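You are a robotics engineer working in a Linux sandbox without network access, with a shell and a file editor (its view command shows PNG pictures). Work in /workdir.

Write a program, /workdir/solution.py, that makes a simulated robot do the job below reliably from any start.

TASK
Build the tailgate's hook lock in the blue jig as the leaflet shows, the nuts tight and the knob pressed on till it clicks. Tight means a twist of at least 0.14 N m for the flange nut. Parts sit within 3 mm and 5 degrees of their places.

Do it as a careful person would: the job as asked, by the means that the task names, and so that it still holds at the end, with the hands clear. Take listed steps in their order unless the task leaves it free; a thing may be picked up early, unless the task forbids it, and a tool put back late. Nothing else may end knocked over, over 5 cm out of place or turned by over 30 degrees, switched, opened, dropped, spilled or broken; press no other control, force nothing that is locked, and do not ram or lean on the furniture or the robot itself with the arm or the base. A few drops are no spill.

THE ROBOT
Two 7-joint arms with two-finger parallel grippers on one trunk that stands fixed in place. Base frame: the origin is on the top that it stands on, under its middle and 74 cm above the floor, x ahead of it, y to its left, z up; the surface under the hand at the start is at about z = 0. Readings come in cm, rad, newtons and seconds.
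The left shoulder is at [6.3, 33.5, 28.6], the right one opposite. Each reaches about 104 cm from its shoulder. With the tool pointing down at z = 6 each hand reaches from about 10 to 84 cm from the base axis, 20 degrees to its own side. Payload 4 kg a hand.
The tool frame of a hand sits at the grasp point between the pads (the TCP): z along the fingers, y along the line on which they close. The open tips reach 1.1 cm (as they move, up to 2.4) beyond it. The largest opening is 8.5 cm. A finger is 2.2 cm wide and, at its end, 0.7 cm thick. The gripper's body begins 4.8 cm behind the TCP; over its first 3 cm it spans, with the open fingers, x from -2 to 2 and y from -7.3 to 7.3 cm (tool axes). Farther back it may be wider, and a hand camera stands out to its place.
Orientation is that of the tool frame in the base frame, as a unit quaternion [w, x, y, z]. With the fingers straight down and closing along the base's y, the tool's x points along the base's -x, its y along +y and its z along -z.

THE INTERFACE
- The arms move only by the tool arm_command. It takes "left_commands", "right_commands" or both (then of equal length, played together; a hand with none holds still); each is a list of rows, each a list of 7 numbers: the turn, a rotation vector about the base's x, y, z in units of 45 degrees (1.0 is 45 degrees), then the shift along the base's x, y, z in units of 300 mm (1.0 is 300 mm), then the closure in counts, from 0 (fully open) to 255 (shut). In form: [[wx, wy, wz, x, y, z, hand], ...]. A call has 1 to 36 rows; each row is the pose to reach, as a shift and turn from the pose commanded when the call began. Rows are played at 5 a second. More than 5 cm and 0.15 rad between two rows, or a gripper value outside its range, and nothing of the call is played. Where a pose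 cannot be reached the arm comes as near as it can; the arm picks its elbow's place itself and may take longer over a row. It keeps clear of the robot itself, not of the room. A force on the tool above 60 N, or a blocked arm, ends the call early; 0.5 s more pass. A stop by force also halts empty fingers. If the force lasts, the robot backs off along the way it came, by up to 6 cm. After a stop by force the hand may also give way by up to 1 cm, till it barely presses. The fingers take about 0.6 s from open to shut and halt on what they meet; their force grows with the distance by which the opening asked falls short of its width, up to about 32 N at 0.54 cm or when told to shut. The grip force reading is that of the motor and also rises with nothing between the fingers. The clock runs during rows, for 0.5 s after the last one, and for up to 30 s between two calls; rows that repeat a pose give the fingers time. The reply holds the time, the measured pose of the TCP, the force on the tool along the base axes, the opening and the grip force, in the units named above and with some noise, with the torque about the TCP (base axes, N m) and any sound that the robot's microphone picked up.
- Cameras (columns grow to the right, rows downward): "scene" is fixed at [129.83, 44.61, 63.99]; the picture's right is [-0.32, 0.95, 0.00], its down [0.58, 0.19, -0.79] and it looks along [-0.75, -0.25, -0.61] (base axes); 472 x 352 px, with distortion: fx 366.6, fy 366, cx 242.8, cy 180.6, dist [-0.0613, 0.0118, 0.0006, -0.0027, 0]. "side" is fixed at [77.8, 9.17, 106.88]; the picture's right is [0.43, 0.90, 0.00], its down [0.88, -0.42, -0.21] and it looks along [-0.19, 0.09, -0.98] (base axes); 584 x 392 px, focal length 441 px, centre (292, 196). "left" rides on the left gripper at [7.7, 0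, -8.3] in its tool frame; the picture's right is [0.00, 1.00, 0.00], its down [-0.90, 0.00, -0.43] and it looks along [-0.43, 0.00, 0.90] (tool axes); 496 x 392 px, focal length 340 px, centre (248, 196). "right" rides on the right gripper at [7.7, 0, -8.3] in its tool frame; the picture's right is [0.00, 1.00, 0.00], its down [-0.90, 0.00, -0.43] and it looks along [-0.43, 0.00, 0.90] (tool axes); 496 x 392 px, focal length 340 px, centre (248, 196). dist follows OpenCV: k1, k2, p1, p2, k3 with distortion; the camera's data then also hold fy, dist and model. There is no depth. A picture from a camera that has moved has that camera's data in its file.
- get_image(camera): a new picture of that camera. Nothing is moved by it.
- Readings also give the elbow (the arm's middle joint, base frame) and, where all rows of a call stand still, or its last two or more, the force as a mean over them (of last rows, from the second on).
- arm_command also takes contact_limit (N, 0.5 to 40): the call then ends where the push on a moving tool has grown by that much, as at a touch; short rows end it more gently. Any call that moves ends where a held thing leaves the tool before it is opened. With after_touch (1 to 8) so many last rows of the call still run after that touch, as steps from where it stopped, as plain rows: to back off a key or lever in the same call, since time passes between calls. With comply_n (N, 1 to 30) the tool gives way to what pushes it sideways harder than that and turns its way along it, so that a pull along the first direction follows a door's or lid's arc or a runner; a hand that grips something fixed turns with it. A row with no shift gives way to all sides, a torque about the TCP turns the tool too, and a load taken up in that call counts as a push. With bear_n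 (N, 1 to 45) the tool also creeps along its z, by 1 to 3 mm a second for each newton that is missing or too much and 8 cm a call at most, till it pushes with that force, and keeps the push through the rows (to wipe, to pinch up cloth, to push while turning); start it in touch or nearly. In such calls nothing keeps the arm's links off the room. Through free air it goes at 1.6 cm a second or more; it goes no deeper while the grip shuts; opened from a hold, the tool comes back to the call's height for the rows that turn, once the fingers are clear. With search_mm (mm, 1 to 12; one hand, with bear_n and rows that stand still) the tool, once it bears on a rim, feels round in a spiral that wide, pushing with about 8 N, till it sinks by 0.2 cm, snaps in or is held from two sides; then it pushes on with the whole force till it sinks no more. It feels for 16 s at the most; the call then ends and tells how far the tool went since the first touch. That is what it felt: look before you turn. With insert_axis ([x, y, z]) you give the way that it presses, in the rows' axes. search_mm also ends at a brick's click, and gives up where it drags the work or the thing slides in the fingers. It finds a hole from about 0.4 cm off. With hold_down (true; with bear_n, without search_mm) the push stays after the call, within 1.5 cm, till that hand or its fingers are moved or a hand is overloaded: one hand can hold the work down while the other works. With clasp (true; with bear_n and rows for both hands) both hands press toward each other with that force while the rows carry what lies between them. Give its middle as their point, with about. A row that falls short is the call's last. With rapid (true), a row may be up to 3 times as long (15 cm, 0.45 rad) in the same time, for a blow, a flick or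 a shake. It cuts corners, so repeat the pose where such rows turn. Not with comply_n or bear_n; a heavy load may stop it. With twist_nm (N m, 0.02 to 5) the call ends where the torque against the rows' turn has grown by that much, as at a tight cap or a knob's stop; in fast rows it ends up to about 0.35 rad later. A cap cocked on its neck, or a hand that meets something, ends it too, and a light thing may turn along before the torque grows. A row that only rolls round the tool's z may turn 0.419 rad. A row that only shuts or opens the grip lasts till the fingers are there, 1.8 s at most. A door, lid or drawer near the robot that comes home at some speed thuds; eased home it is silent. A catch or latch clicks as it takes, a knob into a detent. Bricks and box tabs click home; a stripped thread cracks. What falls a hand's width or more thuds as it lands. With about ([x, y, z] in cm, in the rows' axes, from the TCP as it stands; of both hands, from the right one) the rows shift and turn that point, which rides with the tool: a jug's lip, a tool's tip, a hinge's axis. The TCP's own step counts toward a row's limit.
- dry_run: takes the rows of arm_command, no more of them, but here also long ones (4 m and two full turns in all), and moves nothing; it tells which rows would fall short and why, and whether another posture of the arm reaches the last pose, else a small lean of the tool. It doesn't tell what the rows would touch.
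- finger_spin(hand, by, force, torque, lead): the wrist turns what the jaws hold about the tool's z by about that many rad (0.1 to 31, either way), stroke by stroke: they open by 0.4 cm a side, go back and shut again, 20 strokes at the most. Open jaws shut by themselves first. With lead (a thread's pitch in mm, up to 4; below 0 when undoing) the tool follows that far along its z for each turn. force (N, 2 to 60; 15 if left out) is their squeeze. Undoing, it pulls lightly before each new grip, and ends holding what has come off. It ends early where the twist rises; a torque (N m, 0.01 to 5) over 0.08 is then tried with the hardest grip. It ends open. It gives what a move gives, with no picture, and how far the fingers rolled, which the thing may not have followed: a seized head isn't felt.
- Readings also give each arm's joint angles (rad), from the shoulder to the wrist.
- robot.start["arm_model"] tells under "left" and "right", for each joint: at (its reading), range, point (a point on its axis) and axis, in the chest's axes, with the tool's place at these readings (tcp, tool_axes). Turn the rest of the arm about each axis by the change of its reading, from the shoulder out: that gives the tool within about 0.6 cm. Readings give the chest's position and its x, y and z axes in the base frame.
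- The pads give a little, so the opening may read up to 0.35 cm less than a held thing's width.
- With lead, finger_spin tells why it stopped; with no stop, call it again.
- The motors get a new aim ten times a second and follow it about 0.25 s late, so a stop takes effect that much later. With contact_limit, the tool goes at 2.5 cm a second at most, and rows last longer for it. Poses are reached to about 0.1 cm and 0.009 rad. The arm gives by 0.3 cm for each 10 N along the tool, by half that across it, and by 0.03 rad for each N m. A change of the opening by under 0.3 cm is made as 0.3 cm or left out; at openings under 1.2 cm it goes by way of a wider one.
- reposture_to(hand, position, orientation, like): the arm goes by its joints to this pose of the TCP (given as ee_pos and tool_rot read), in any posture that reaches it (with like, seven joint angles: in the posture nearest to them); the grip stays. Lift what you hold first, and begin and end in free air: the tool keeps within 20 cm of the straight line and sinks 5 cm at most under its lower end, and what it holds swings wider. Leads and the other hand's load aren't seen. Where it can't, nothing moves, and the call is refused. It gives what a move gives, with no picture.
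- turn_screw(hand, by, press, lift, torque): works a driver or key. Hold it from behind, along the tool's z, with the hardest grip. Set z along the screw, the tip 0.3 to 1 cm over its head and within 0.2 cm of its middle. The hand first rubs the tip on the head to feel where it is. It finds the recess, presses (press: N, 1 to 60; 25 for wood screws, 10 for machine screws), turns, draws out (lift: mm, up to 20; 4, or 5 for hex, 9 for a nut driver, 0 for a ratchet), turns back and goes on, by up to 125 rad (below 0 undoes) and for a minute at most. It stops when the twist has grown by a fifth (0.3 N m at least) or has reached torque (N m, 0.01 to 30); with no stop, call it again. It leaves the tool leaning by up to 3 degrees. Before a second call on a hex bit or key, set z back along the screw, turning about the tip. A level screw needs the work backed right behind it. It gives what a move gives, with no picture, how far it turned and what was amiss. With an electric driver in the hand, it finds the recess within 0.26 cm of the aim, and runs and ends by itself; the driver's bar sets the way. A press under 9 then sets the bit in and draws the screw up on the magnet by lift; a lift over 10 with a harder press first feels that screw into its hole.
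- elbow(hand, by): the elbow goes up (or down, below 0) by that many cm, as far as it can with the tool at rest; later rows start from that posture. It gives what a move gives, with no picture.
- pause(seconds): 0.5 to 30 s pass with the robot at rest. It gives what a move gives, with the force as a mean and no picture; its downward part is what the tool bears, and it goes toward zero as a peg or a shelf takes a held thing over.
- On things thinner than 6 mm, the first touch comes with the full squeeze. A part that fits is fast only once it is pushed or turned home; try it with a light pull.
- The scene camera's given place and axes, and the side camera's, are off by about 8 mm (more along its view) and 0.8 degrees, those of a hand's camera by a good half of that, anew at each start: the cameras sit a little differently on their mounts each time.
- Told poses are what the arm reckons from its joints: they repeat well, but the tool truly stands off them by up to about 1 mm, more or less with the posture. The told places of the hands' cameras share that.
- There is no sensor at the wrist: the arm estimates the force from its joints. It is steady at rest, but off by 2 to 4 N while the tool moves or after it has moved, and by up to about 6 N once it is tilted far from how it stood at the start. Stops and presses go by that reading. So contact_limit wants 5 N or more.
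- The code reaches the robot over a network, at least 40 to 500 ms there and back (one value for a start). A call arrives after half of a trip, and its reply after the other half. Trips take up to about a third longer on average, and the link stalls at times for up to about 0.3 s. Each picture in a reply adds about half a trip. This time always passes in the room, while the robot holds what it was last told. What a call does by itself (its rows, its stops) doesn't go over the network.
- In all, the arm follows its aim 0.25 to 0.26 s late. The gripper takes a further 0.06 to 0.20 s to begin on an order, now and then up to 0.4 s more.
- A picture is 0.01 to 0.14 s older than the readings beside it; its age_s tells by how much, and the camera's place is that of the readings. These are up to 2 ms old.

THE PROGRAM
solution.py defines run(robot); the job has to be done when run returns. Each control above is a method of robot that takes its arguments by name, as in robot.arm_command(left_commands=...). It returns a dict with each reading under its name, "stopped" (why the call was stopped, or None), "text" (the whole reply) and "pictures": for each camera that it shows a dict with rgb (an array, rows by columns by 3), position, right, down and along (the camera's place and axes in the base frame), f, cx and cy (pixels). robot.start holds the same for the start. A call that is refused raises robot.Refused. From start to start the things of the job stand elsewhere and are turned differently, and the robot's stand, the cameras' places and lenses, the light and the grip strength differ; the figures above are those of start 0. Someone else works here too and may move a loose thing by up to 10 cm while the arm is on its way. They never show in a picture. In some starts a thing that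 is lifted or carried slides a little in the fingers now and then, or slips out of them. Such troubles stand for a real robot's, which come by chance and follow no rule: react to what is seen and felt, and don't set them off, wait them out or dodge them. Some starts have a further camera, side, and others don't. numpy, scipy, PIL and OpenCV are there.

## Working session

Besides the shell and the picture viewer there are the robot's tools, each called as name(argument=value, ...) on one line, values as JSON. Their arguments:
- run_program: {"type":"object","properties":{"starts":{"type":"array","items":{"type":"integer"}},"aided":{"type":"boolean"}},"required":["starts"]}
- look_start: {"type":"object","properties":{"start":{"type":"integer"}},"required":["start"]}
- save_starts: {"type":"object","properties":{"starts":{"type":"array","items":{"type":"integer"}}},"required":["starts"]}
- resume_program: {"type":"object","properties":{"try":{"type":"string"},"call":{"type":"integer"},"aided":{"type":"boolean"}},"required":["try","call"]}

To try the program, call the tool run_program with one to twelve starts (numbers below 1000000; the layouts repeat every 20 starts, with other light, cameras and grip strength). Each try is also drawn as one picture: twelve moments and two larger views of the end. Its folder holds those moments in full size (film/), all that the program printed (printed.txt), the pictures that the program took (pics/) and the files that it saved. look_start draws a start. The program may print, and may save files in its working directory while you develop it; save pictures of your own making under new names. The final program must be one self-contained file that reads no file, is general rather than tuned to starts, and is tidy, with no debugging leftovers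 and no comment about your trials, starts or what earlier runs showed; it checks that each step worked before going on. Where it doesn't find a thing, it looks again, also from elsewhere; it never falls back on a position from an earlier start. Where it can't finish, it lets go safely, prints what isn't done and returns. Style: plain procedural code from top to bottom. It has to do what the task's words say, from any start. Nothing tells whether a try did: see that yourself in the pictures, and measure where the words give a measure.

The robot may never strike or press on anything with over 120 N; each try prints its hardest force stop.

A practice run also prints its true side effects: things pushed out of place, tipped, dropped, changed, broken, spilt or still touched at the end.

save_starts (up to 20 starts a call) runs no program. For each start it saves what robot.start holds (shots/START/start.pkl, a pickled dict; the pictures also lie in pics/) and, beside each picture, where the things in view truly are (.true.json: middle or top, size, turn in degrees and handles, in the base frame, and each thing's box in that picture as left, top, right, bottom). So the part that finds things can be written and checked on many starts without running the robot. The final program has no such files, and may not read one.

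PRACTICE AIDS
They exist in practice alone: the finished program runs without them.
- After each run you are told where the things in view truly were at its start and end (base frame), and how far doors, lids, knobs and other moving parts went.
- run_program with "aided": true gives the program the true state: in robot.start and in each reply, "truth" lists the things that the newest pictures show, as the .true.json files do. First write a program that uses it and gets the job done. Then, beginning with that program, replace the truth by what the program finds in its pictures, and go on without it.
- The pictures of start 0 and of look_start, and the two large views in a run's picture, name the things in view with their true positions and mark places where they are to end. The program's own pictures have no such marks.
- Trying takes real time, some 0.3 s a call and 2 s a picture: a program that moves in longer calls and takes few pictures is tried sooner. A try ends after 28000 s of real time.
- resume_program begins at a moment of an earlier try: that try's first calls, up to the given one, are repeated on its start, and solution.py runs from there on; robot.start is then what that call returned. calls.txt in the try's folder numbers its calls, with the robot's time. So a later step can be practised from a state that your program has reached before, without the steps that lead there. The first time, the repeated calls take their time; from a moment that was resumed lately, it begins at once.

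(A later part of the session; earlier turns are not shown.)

View /workdir/runs/028_start56/film.png

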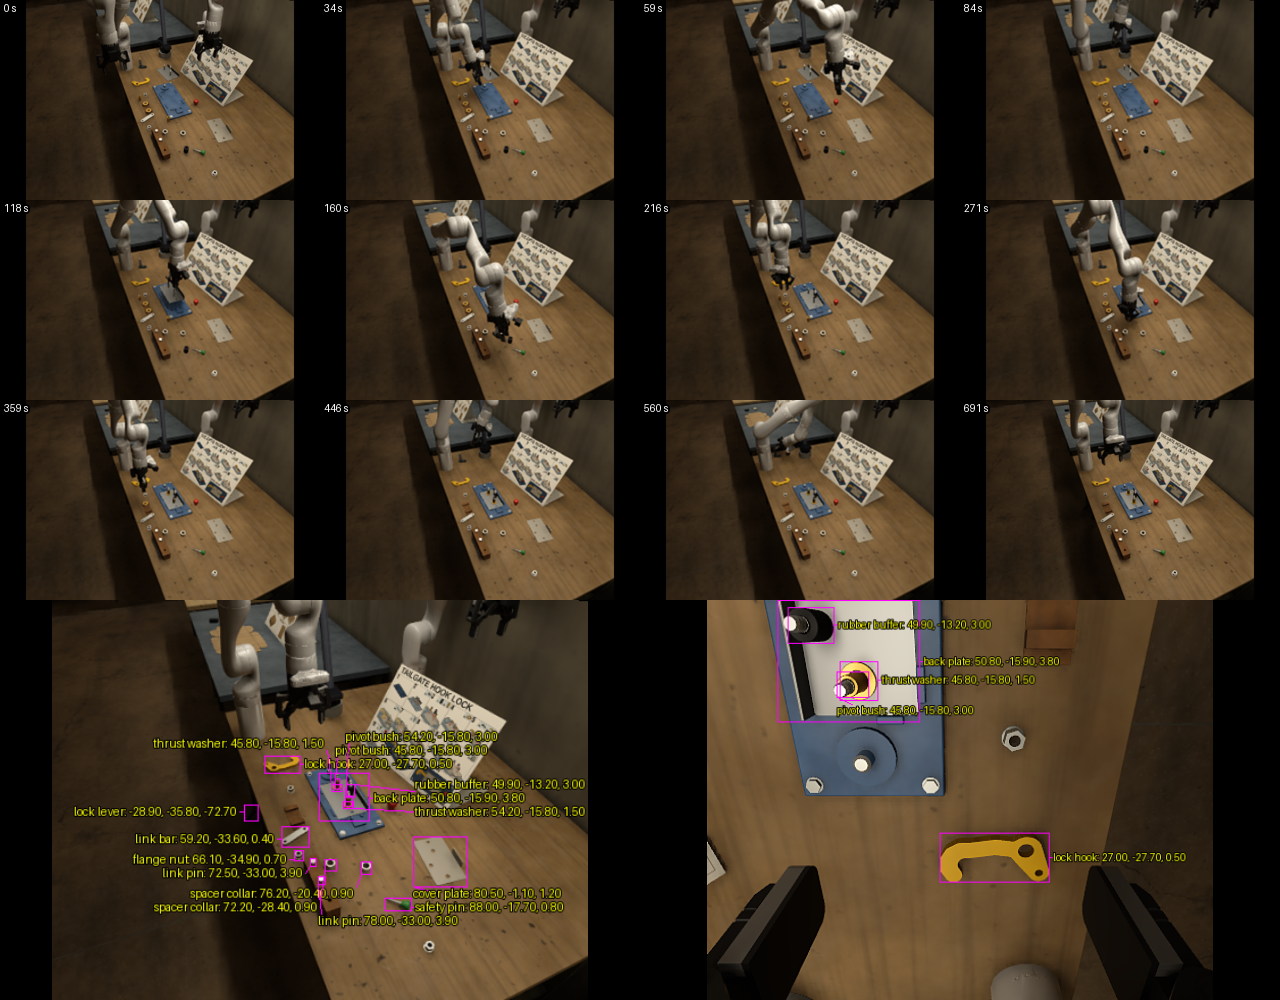

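```bash
cd /workdir && ls src src_027 && wc -l src/* && diff -r src src_027
```

```text
src:
a_base.py
b_parts.py
c_see.py
d_arm.py
e_look.py
f_find.py
g_grasp.py
h_handle.py
i_build.py
r_run.py

src_027:
a_base.py
b_parts.py
c_see.py
d_arm.py
e_look.py
f_find.py
g_grasp.py
h_handle.py
i_build.py
r_run.py
  180 src/a_base.py
   74 src/b_parts.py
  126 src/c_see.py
  284 src/d_arm.py
  257 src/e_look.py
  289 src/f_find.py
  221 src/g_grasp.py
  232 src/h_handle.py
  221 src/i_build.py
   74 src/r_run.py
 1958 total
diff -r src/g_grasp.py src_027/g_grasp.py
89,90c89
<     and may meet it askew and turn it as they shut. The plan's spin turns a round part at its goal. A weak hold,
<     out of which the part's weight would turn it, serves only to slide it over the table.
---
>     and may meet it askew and turn it as they shut. The plan's spin turns a round part at its goal.
120,122c119,121
<     swivels, spare = site[6] is ROUND and thing.kind in HEAVY, site is not SITES[thing.kind][0]
<     weak = np.where(swivels, moment > 3.5, spare and thing.kind in HEAVY)
<     costs += 0.2 * moment + 0.1 * norm(arm) + 30 * weak + (0 if final else 5 + 2 * spare)
---
>     swivels = site[6] is ROUND and thing.kind in HEAVY
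>     pivots = swivels & (moment > 3.5)  # a stud turns between the pads if much weight hangs to their side
>     costs += 0.2 * moment + 0.1 * norm(arm) + 30 * pivots + (0 if final else 5 if site is SITES[thing.kind][0] else 7)
125,126d123
<     for lost in S.lost_holds:
<         costs += np.maximum(0, 1.5 - 0.75 * norm(holds - lost, axis=(-2, -1)))
133c130
<                            cost=cost, spin=spin, final=final, swivels=swivels, weak=weak[facing, stance])
---
>                            cost=cost, spin=spin, final=final, swivels=swivels, pivots=pivots[facing, stance])
diff -r src/h_handle.py src_027/h_handle.py
97,98c97,98
<     asides = np.arange(-10, 11) * 0.3
<     ends = [frame(about(2, aside) @ inward * distance / max(np.cos(aside), 0.6)) @ start for aside in asides]
---
>     ends = [frame(about(2, aside) @ inward * distance / np.cos(aside)) @ start
>             for aside in (0, -0.3, 0.3, -0.6, 0.6, -0.9, 0.9)]
100c100
<     return glide(ends[np.argmax(gaps - 0.01 * abs(asides) - 0.6 * (abs(asides) > 1))], 0.5, contact_limit=15)
---
>     return glide(ends[np.argmax(gaps)], 0.5, contact_limit=15)
166c166
<     if plan.weak and len(thing.failed) < 4:
---
>     if plan.pivots and len(thing.failed) < 4:
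197,199d196
<         long = S.held.kind in HEAVY  # the push may tip such a part in the fingers, and it jams unless it is levelled
<         for view in [snap()] * 2 if long else []:
<             check_grip(view)
203,204d199
<         if long:
<             glide(raised(goal, height_over(goal)) @ inv(S.grip), 0.1)
diff -r src/i_build.py src_027/i_build.py
203c203
<     kind, S.lost_holds = STEPS[number][0], []
---
>     kind = STEPS[number][0]
213d212
<             S.lost_holds.append(inv(S.grip))
```

```bash
cd /workdir && cat src/g_grasp.py
```

```text
# ---------------------------------------------------------------- Choosing a grasp

ROUND, FLATS = np.arange(24) * np.pi / 12, np.array([0, np.pi])

# Where a part can be gripped: x and y of the spot, the foot and the top of the wall there, the wall's half length,
# the width, and the ways in which the hand may face. A part is built in by its first site, the back plate by any;
# the others serve to fetch it from an awkward place.
SITES = {
    "back plate": [(*STUDS[k], 1.6, 5.1, 0, 0.98, ROUND) for k in (2, 1, 0)],
    "cover plate": [(1.1, -4.66, 0.3, 2.35, 1.3, 0.24, FLATS), (0, -4.66, 0.3, 2.35, 0, 5, FLATS + np.pi / 2)],
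    "hook": [(-4.15, 1.46, 0, 1, 1.1, 1.96, FLATS - 0.16), (0.26, -1.02, 0, 1, 0, 6.12, FLATS + 0.245),
             (0.5, -2, 0, 1, 0.6, 2.75, FLATS + 1.816), (-8.42, 0.1, 0, 1, 0.4, 2.15, FLATS + np.pi / 2)],
    "lever": [(3.2, 0, 0, 1, 1.2, 2, FLATS), (8, 0, 1, 2.4, 0, 1, ROUND), (-0.26, -1.02, 0, 1, 0, 6.12, FLATS - 0.245),
              (-0.5, -2, 0, 1, 0.6, 2.75, FLATS + 1.326)],
    "link bar": [(0, 0, 0, 0.8, 1.2, 2.02, FLATS), (3.4, 0, 0, 0.8, 0, 2.02, FLATS), (-3.4, 0, 0, 0.8, 0, 2.02, FLATS)],
    "buffer": [(0, 0, 0.6, 3.3, 0, 2.18, ROUND)],
    "bush": [(0, 0, 0.6, 3.3, 0, 1.58, ROUND)],
    "washer": [(0, 0, 0, 0.4, 0, 2.96, ROUND)],
    "collar": [(0, 0, 0, 1.8, 0, 2.5, ROUND)],
    "link pin": [(0, 0, 1.7, 2.6, 0, 1.58, ROUND), (0, 0, 0.3, 1.5, 0, 0.78, ROUND)],
    "nut": [(0, 0, 0.25, 1.4, 0.4, 1.7, ROUND[::4]), (0, 0, 0.25, 1.4, 0, 1.95, ROUND)],
    "safety pin": [(0, 0, 4.8, 5.6, 0, 2.2, ROUND), (0, 0, 3.8, 4.6, 0, 1.4, ROUND), (0, 0, 2, 3.6, 0, 0.76, ROUND)],
    "knob": [(0, 0, 1.9, 2.8, 0, 3, ROUND), (0, 0, 0, 0.9, 0, 1.74, ROUND)],
}

# The heavy parts: their weight in N and their centre of gravity.
HEAVY = {"back plate": (5.3, (0.6, 0.9)), "cover plate": (2.6, (1.2, -0.6)),
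         "hook": (2.4, (-3, 0.1)), "lever": (2.2, (2.2, -0.6))}


def weight_of(thing):
    return HEAVY.get(thing.kind, (0.5,))[0]


def ajar(width):
    """The opening with which the fingers pass a part."""
    return max(width + 0.8, 1.3)


def grasps_at(site, upright):
    """Tool poses in the part's frame, by facing and by stance, and for each stance how poorly it holds."""
    x, y, low, high, half, width, facings = site
    most_lean, under, above = (64, 0.45, 0.5) if upright else (176, 1.2, 1.2)
    rises = np.arange(max(low - under, high - 3.2), high + above, 0.15)
    lean, rise, aside = (values.ravel() for values in np.meshgrid(
        np.radians(np.arange(-most_lean, most_lean + 1, 8)), rises, np.arange(-4, 5) * 0.2))
    turn, tip = attitude(0 * lean, lean), tip_at(width)
    stances = frame(np.c_[aside, 0 * aside, rise] - tip * turn[..., 2], turn)
    along, height = (values.ravel() for values in np.meshgrid(np.linspace(-half, half, 7), np.linspace(low, high, 25)))
    wall = apply(inv(stances), np.c_[along, 0 * along, height])
    touching = (abs(wall[..., 0]) < 0.95) & (wall[..., 2] < tip - 0.05) & (wall[..., 2] > tip - 3.4)
    count = np.maximum(touching.sum(1), 1)
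    share = np.minimum(1, touching.mean(1) / 0.85 * max(1, half / 0.9))
    off_middle = (abs((touching * wall[..., 0]).sum(1)) + abs((touching * along).sum(1))) / count
    shallow = np.maximum(0, 0.6 - (touching * (tip - wall[..., 2])).max(1))
    costs = 3 * (1 - share) + 0.8 * off_middle + 0.1 * abs(aside) + 3 * shallow
    good = (share > 0.3) & ((costs <= np.repeat(costs.reshape(-1, 9).min(1), 9)) | (not upright))
    return frame((x, y, 0), about(2, facings))[:, None] @ stances[good], costs[good]


def reach_cost(poses, width, lifts=(0, 5)):
    """The cost of working at tool poses, from the tool's slant, the table, and the joints' limits at some lifts."""
    margin = np.min([joints_for(raised(poses, lift))[1] for lift in lifts], 0) if lifts else 1
    tips = (poses[..., 2, 3] + tip_at(width) * poses[..., 2, 2] - 1.1 * abs(poses[..., 2, 0])
            - (width / 2 + 0.7) * abs(poses[..., 2, 1]))
    slant, camera_low = abs(1 + poses[..., 2, 2]) ** 0.5, np.minimum(poses[..., 2, 0], 0)
    return np.where(tips > S.table + 0.12, strain(margin) + 1.5 * slant + 2 * camera_low ** 2, np.inf)


def crowding(poses, width, around, itself=(), graze=0.0):
    """The cost of bringing the fingers down to tool poses among the solids around, astride the part itself."""
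    costs, balls = np.zeros(len(poses)), hand_balls(ajar(width))
    for lift, wanted in ((0, 0.25), (0.7, 0.7), (2, 1), (4.5, 1)):
        left = np.isfinite(costs)
        if left.any():
            lifted = raised(poses[left], lift)
            gap = np.minimum(clearance(lifted, balls, around, 1.0) + graze, lowest(lifted, balls) - S.table)
            clear = (gap > 0.1) & (clearance(lifted, balls, itself, 0.5) > 0.12)
            costs[left] += np.where(clear, 2.5 * np.maximum(0, wanted + graze - gap), np.inf)
    return costs


def plan_grasp(thing, site, goal, final, graze=0.0, skew=0.0):
    """The best way to hold a thing at a site, both where it lies and at a goal; None if there is none.

    Of a goal that is not final, only the height and the tilt count. The fingers may graze the thing's neighbours,
    and may meet it askew and turn it as they shut. The plan's spin turns a round part at its goal. A weak hold,
    out of which the part's weight would turn it, serves only to slide it over the table.
    """
    around, itself, width = obstacles(thing), solids(S.shapes[thing.kind], thing.pose), site[5]
    holds, poor = grasps_at(site, thing.pose[2, 2] > 0.9 and goal[2, 2] > 0.9)
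    turned, gape = flat(*site[:2], 0, skew) @ flat(-site[0], -site[1], 0), width + 4 * abs(skew)
    picks, places = thing.pose @ turned @ holds, goal @ holds
    later = reach_cost(places, width, (0, 5, 9)) if final else 0.3 * reach_cost(places, width, ())
    if final and thing.kind == "nut":
        later[places[..., 2, 2] > -0.999] = np.inf  # it is spun about the tool's axis
    any_way_round = KINDS[thing.kind][2] != 1
    hoped, known = np.broadcast_to(later.min(0), later.shape) if any_way_round else later, {}

    def placing(facing, stance):
        facings = tuple(range(len(holds))) if any_way_round else (facing,)
        if (facings, stance) not in known:
            total = later[facings, stance] + crowding(places[facings, stance], width, around if final else ())
            known[facings, stance] = total.min(), facings[np.argmin(total)]
        return known[facings, stance]

    def crowds(group):
        facing, stance = np.unravel_index(group, later.shape)
        costs = crowding(picks[facing, stance], gape, around, itself, graze)
        for k in np.flatnonzero(np.isfinite(costs)):
            costs[k] += placing(facing[k], stance[k])[0] - hoped[facing[k], stance[k]]
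        return costs

    costs = poor + reach_cost(picks, width) + hoped + 1.5 * np.maximum(0, shoulder_load(picks, weight_of(thing)) - 32.3)
    weight, centre = HEAVY.get(thing.kind, (0, (0, 0)))
    arm = weight * np.array([*np.subtract(centre, site[:2]), 0])
    moment = abs(np.cross(arm, holds[..., :3, 1])[..., 2])
    swivels, spare = site[6] is ROUND and thing.kind in HEAVY, site is not SITES[thing.kind][0]
    weak = np.where(swivels, moment > 3.5, spare and thing.kind in HEAVY)
    costs += 0.2 * moment + 0.1 * norm(arm) + 30 * weak + (0 if final else 5 + 2 * spare)
    for failed in thing.failed:
        costs += 4 * np.maximum(0, 1 - norm(picks[..., :3, :3] - failed[:3, :3], axis=(-2, -1)))
    for lost in S.lost_holds:
        costs += np.maximum(0, 1.5 - 0.75 * norm(holds - lost, axis=(-2, -1)))
    best, cost = cheapest(costs.ravel(), crowds, 80)
    if best is None:
        return None
    facing, stance = np.unravel_index(best, later.shape)
    spin = holds[placing(facing, stance)[1], stance] @ inv(holds[facing, stance])
    return SimpleNamespace(hold=holds[facing, stance], grasp=turned @ holds[facing, stance], width=width, gape=gape,
                           cost=cost, spin=spin, final=final, swivels=swivels, weak=weak[facing, stance])


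def best_of(plans):
    return min((plan for plan in plans if plan is not None), key=lambda plan: plan.cost, default=None)


def table_rests(kind):
    """The poses in which a part may be set down on the table, the better one first."""
    return [frame((0, 0, S.table + height), about(1, tilt)) for height, tilt in KINDS[kind][3]
            if tilt < np.pi and (tilt or not height)]


def direct_grasp(thing, goal):
    """The best grasp that builds the thing in; None if there is none."""
    sites = SITES[thing.kind][:3 if thing.kind == "back plate" else 1]
    return best_of(plan_grasp(thing, site, goal, True) for site in sites)


def fetching_grasp(thing, rest, graze=0.0, skews=(0,)):
    """The best grasp that only brings the thing to a rest on the table; None if there is none."""
    sites = SITES[thing.kind]
    return best_of(plan_grasp(thing, site, rest, False, graze, skew) for site in sites for skew in skews
                   if not skew or (site[6] is not ROUND and site[5] < 3))


def choose_grasp(thing, goal):
    """A grasp that builds the thing in; failing a fair one, one that only fetches it or sets it up."""
    direct = direct_grasp(thing, goal)
    if direct is not None and direct.cost < 6:
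        return direct
    for graze, skews in ((0, [0]), (0.35, [0]), (0.2, [-0.25, 0.25]), (0.2, [-0.5, 0.5])):
        for rest in table_rests(thing.kind):
            plan = best_of([fetching_grasp(thing, rest, graze, skews), direct])
            if plan is not None:
                return plan
    return None


def rest_for_grip():
    """The pose in which the held part is best set down: a proper rest, or else one tipped as little as can be."""
    corners, turns = S.shapes[S.held.kind].corners, KINDS[S.held.kind][2] or 24
    spins = frame(turn=about(2, np.arange(turns) * 2 * np.pi / turns))
    for tilt in np.arange(9) * 0.15:
        for rest in table_rests(S.held.kind):
            tools = np.vstack([rest @ spins @ inv(S.grip) @ frame(turn=about(1, way)) for way in (tilt, -tilt)])
            tools[:, 2, 3] += S.table - apply(tools @ S.grip, corners)[..., 2].min(1)
            over_it = raised(tools, 0.3)
            costs = reach_cost(over_it, S.width, ()) + crowding(over_it, S.width, ()) + 5 * abs(tools[:, 2, 1])
            if np.isfinite(costs.min()):
                return tools[np.argmin(costs)] @ S.grip
    pose = raised(tool() @ S.grip, S.table + 0.5 - lowest(tool()[None], moving_balls())[0])
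    return frame((0, 0, pose[2, 3]), pose[:3, :3])


def spare_place(rest, goal):
    """A free place on the table for the held thing, best one from which it can be built in; None if there is none."""
    thing, around, first_rest = S.held, obstacles(), table_rests(S.held.kind)[0]
    spots = pose_grid(np.arange(20, 90, 3.0), np.arange(-9, 36, 3.0) * S.side, np.arange(12) * np.pi / 6)
    poses = spots @ raised(rest, -S.table)
    tools, radius = poses @ inv(S.grip), norm((spots[:, :3, 3] - shoulder())[:, :2], axis=1)
    points = S.shapes[thing.kind].points
    outermost = abs(apply(poses, points[::3])[..., 1]).max(1)
    joints, margin = joints_for(tools)
    costs = (strain(np.minimum(margin, joints_for(raised(tools, 5))[1]))
             + 0.01 * norm(tools[:, :3, 3] - tool()[:3, 3], axis=1)
             + 0.3 * joint_distance(joints, reading("joint angles")) + 0.1 * np.maximum(0, abs(radius - 48) - 8)
             + 0.4 * np.maximum(0, -S.side * spots[:, 1, 3]) + 0.2 * np.maximum(0, outermost - 28))
    for spot in S.shunned:
        costs[norm(poses[:, :2, 3] - spot[:2], axis=1) < 6] += 5

    def crowds(group):
        gap = clearance(poses[group], np.c_[points, 0 * points[:, 0]], around, 3.5)
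        return np.where(gap > 1, 3.5 - gap, np.inf) + crowding(raised(tools[group], 0.15), S.width, around)

    options = []
    for _ in range(12):
        best, cost = cheapest(costs, crowds)
        if best is None or sum(option < 50 for option, _ in options) == 4:
            break
        there = SimpleNamespace(kind=thing.kind, pose=poses[best], failed=[])
        plan = direct_grasp(there, goal)
        if plan is None and rest[2, 2] < 0.9 < first_rest[2, 2]:
            plan = fetching_grasp(there, first_rest)
        options.append((cost + (plan.cost if plan else 50), best))
        away, alike = norm(poses[:, :3, 3] - poses[best, :3, 3], axis=1), spots[:, :2, 0] @ spots[best, :2, 0]
        costs += 0.5 * (away < 7) * (alike > 0) + (plan is None) * (away < 15) * (alike > 0.8)
        costs[best] = np.inf
    return poses[min(options)[1]] if options else None
```

```bash
cd /workdir && cat src/h_handle.py
```

```text
# ---------------------------------------------------------------- Picking up and putting down

def note(*words):
    pass


def can_stand_at(poses, gap=1.0):
    return (joints_for(poses)[1] > 0.05) & (free_room(poses) > gap)


def close_views(thing, grasp):
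    """Two pictures of a thing from either side, with the hand held as for the grasp."""
    middle, views = middle_of(thing), []
    back = 6 + 0.7 * max(0, norm(apply(inv(grasp) @ thing.pose, S.shapes[thing.kind].corners), axis=1).max() - 4)
    blockers = obstacles(thing)
    nearer = np.sign(apply(inv(grasp), tool()[:3, 3])[1]) or 1
    for side in (nearer, -nearer):
        poses = np.array([raised(grasp @ frame((x, side * y, -back - more)), up) for y in (3.5, 2, 0.5)
                          for more, up in ((0, 0), (0, 2), (3, 0), (-3, 3), (3, 3)) for x in (0, -2.5, 2.5)])
        poses = [pose for pose in poses[can_stand_at(poses)]
                 if not hidden(middle[None], (pose @ S.mount)[:3, 3], blockers)[0]]
        if poses and travel(poses[0]):
            views.append(snap())
        else:
            views += look_at(middle, back + 14, grasp, views, thing)
    return views


def review(views, middle, target):
    """Brings the known things round a point up to date: some may have been moved."""
    for thing in loose():
        showing = views_of(middle_of(thing), views)
        if norm(middle_of(thing) - middle) < 14 and (len(showing) > 1 or (showing and thing is target)):
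            match = refit(thing, showing, obstacles(thing), 0.1 if len(showing) > 1 else 0.01)
            note("review", thing.kind, match, thing.pose[:3, 3], thing is target)
            if match < 0.5:
                forget(thing)
    take_stock(views, middle, (18, 18) if S.lost else (12, 12))


def is_known(thing):
    return any(thing is other for other in S.things)


def check_grip(view, fresh=False):
    """Measures how the held part sits in the fingers, and tells whether it could.

    One picture hardly tells a small part's height from its place along the pads. So the height is trusted while
    the grip is fresh, and later the place is, since a part slides downward.
    """
    body, pose, blockers = S.shapes[S.held.kind], view.tool @ S.grip, obstacles()
    closing = view.tool[:3, 1]
    level = unit(np.cross(closing, UP))
    pivot = frame(apply(view.tool, (0, 0, tip_at(view.opening) - 0.7)), np.c_[level, closing, np.cross(level, closing)])
    long = np.ptp(body.corners, axis=0).max() > 5
    slack = ((0.05, 0.05, 0.05, 0.02, 0.02, 0.02) if long else
             (0.1, 0.05, 0.006, 0.001, 0.003, 0.001) if fresh else (0.012, 0.03, 0.2, 0.001, 0.003, 0.001))
    guesses = [(0, 0, slide, 0.05 * slide) for slide in ((0,) if fresh else (0, 0.3, 0.6, 0.9, 1.2, 1.5))]
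    guesses += [(tilt, spin, slide, 0.08 if long else 0.3) for spin in sorted(np.arange(-7, 8) * 0.17, key=abs)
                for slide in (0, 0.4, 1) for tilt in (0, -0.1, 0.1, -0.2, 0.2, -0.35, 0.35, -0.5, 0.5)
                if (S.swivels if spin else tilt)]
    match, best = 0, pose
    for tilt, spin, slide, doubt in guesses:
        if match + doubt < 0.85:
            start = raised(pivot @ frame(turn=about(1, tilt) @ about(2, spin)) @ inv(pivot) @ pose, -slide)
            wide = np.maximum(slack, (0.1, 0, 0.1, 0, 0.05, 0.05 * S.swivels)) if tilt or spin else slack
            start = fit([(body, start)], [view], pivot, wide, blockers, (8, 5, 3, 2, 1.5)) @ start
            score = support(body, start, [view], blockers) - doubt
            if score > match:
                match, best = score, start
    note("grip", S.held.kind, match, change(inv(pivot) @ pose, inv(pivot) @ best), view.opening)
    measured = match > (0.55 if long else 0.35)
    S.grip, S.doubt = (inv(view.tool) @ best, 0.0) if measured else (S.grip, 1.5 * long * (not fresh))
    return measured


def over(thing, pose, gap):
    """A tool pose raised till the finger tips are a gap over a thing, or have left it well behind."""
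    top = apply(thing.pose, S.shapes[thing.kind].corners)[:, 2].max()
    return raised(pose, np.clip(top + gap - lowest(pose[None], hand_balls(opening())[:50])[0], 1.5, 5))


def let_go():
    """Opens the fingers, and draws them up and off the part."""
    thing, S.held = S.held, None
    thing.pose = tool() @ S.grip
    set_fingers(ajar(S.width))
    glide(over(thing, tool(), 1.2), 1.5)


def draw_in(distance):
    """Slides the held part over the table towards the middle of the arm's reach, by the freest way."""
    start, inward = tool(), (shoulder() - tool()[:3, 3]) * (1, 1, 0)
    inward = unit(inward) * np.sign(norm(inward) - 45)
    asides = np.arange(-10, 11) * 0.3
    ends = [frame(about(2, aside) @ inward * distance / max(np.cos(aside), 0.6)) @ start for aside in asides]
    gaps = [clearance(np.linspace(start, end, 6)[1:], moving_balls(), obstacles(), 0.7).min() for end in ends]
    return glide(ends[np.argmax(gaps - 0.01 * abs(asides) - 0.6 * (abs(asides) > 1))], 0.5, contact_limit=15)


def lift_off():
    """Lifts the held part clear, and tells whether it came. A load too heavy for the stretched arm is drawn nearer."""
    weight = weight_of(S.held)
    for _ in range(6):
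        start = tool()
        if shoulder_load(start, weight) < 33.1:
            height = next((up for up in (4, 5, 6, 7) if free_room(raised(start, up)[None])[0] > 0.5), 4)
            glide(raised(start, height), 0.5, contact_limit=weight + 9)
            if tool()[2, 3] > start[2, 3] + 2.5:
                return True
            too_heavy = shoulder_load(start, weight) > 31 or "blocked" in (S.reply["stopped"] or "")
            glide(start, 0.4, contact_limit=10)
            if not too_heavy:
                return False
        draw_in(2)
    return False


def close_on(thing, plan):
    """Brings the open fingers down on a thing and shuts them; tells whether they hold it."""
    grasp = thing.pose @ plan.grasp
    above = over(thing, grasp, 0.8)
    if not travel(above):
        return False
    if support(*part_of(thing), [snap()], obstacles(thing)) < 0.3:  # it is no longer there
        note("still", 0)
        return False
    if glide(grasp, 0.4, contact_limit=9) and norm(change(tool(), grasp)[:3]) < 0.25:
        S.grip = inv(tool()) @ grasp @ inv(plan.hold)
        S.grip[1, 3] = inv(plan.hold)[1, 3]
        set_fingers(0)
        if max(0.4 * plan.width, plan.width - 0.5) < opening() < plan.width + 0.3:
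            return True
        set_fingers(ajar(plan.gape))
    glide(above, 1.5)
    return False


def pick(thing, goal):
    """Picks a thing up and gives the plan by which it is held; None where that fails."""
    plan, before = choose_grasp(thing, goal), thing.pose
    if plan is None:
        review(view_round(middle_of(thing), 22, 2), middle_of(thing), thing)
    else:
        set_fingers(ajar(plan.gape))
        review(close_views(thing, thing.pose @ plan.grasp), middle_of(thing), thing)
    if not is_known(thing):
        return None
    step, itself = change(before, thing.pose), solids(*part_of(thing))
    if (plan is None or norm(step[:3]) > 0.5 or norm(step[3:]) > 0.15
            or np.isinf(crowding((thing.pose @ plan.grasp)[None], plan.gape, obstacles(thing), itself)[0])):
        plan = choose_grasp(thing, goal)
    thing.failed.append(np.zeros((4, 4)) if plan is None else thing.pose @ plan.grasp)
    if plan is None:
        if len(thing.failed) > 2:
            forget(thing)
        return None
    set_fingers(ajar(plan.gape))
    note("plan", thing.kind, plan.cost, plan.final, (thing.pose @ plan.grasp)[:3, 3], np.degrees(np.arcsin((thing.pose @ plan.hold)[2, 0])))
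    if not close_on(thing, plan):
        return None
    S.held, S.width, S.swivels = thing, plan.width, plan.swivels
    check_grip(snap(), True)
    if plan.weak and len(thing.failed) < 4:
        for _ in range(3):
            draw_in(2)
        let_go()
    elif not lift_off():
        let_go()
    elif not check_grip(snap()):
        put_down_here()
    return None if S.held is None else plan


def height_over(goal):
    return (tool() @ S.grip)[2, 3] - goal[2, 3]


def lower(goal, tight=(), spiral=2):
    """Lowers the held part to its goal, slowly at the tight heights, and feels for the way where it sticks."""
    for _ in range(len(tight) + 2):
        heights, down = [], height_over(goal)
        while down > -0.05:
            down = max(-0.05, down - (0.08 if any(-0.3 < down - level < 0.5 for level in (*tight, 0)) else 0.3))
            heights.append(down)
        for first in range(0, len(heights), 36):
            steps = [change(S.aim, raised(goal, down) @ inv(S.grip)) for down in heights[first:first + 36]]
            if not play(steps, contact_limit=6):
                break
        stuck = height_over(goal)
        if stuck < 0.2 or not tight:
            return
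        note("stuck", stuck)
        play(np.zeros((2, 6)), bear_n=9, search_mm=spiral, insert_axis=[0, 0, -1])
        long = S.held.kind in HEAVY  # the push may tip such a part in the fingers, and it jams unless it is levelled
        for view in [snap()] * 2 if long else []:
            check_grip(view)
        if not 0.2 < height_over(goal) < stuck - 0.25:
            return
        goal = frame((*(tool() @ S.grip)[:2, 3], goal[2, 3]), goal[:3, :3])
        if long:
            glide(raised(goal, height_over(goal)) @ inv(S.grip), 0.1)


def set_down(goal):
    """Puts the held part on a free spot of the table, handy for its goal; tells whether it could."""
    for _ in range(6):
        place = spare_place(rest_for_grip(), goal)
        if place is None:
            return False
        if travel(raised(place, 3 + 2 * S.doubt) @ inv(S.grip)):
            measured = check_grip(snap())
            if measured:
                glide(raised(place, 2.5) @ inv(S.grip))
            lower(place)
            note("down", height_over(place), place[:3, 3])
            if height_over(place) < 0.45 or not measured:
                S.held.failed = []
                let_go()
                return True
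            glide(raised(tool(), 3))
        S.shunned.append(place[:3, 3])
    return False


def put_down_here():
    """Lowers the held part till it touches something, and lets it go."""
    drop = lowest(tool()[None], hand_balls(opening()))[0] - S.table - 0.2
    glide(raised(tool(), -drop), 0.3, contact_limit=6)
    let_go()
```

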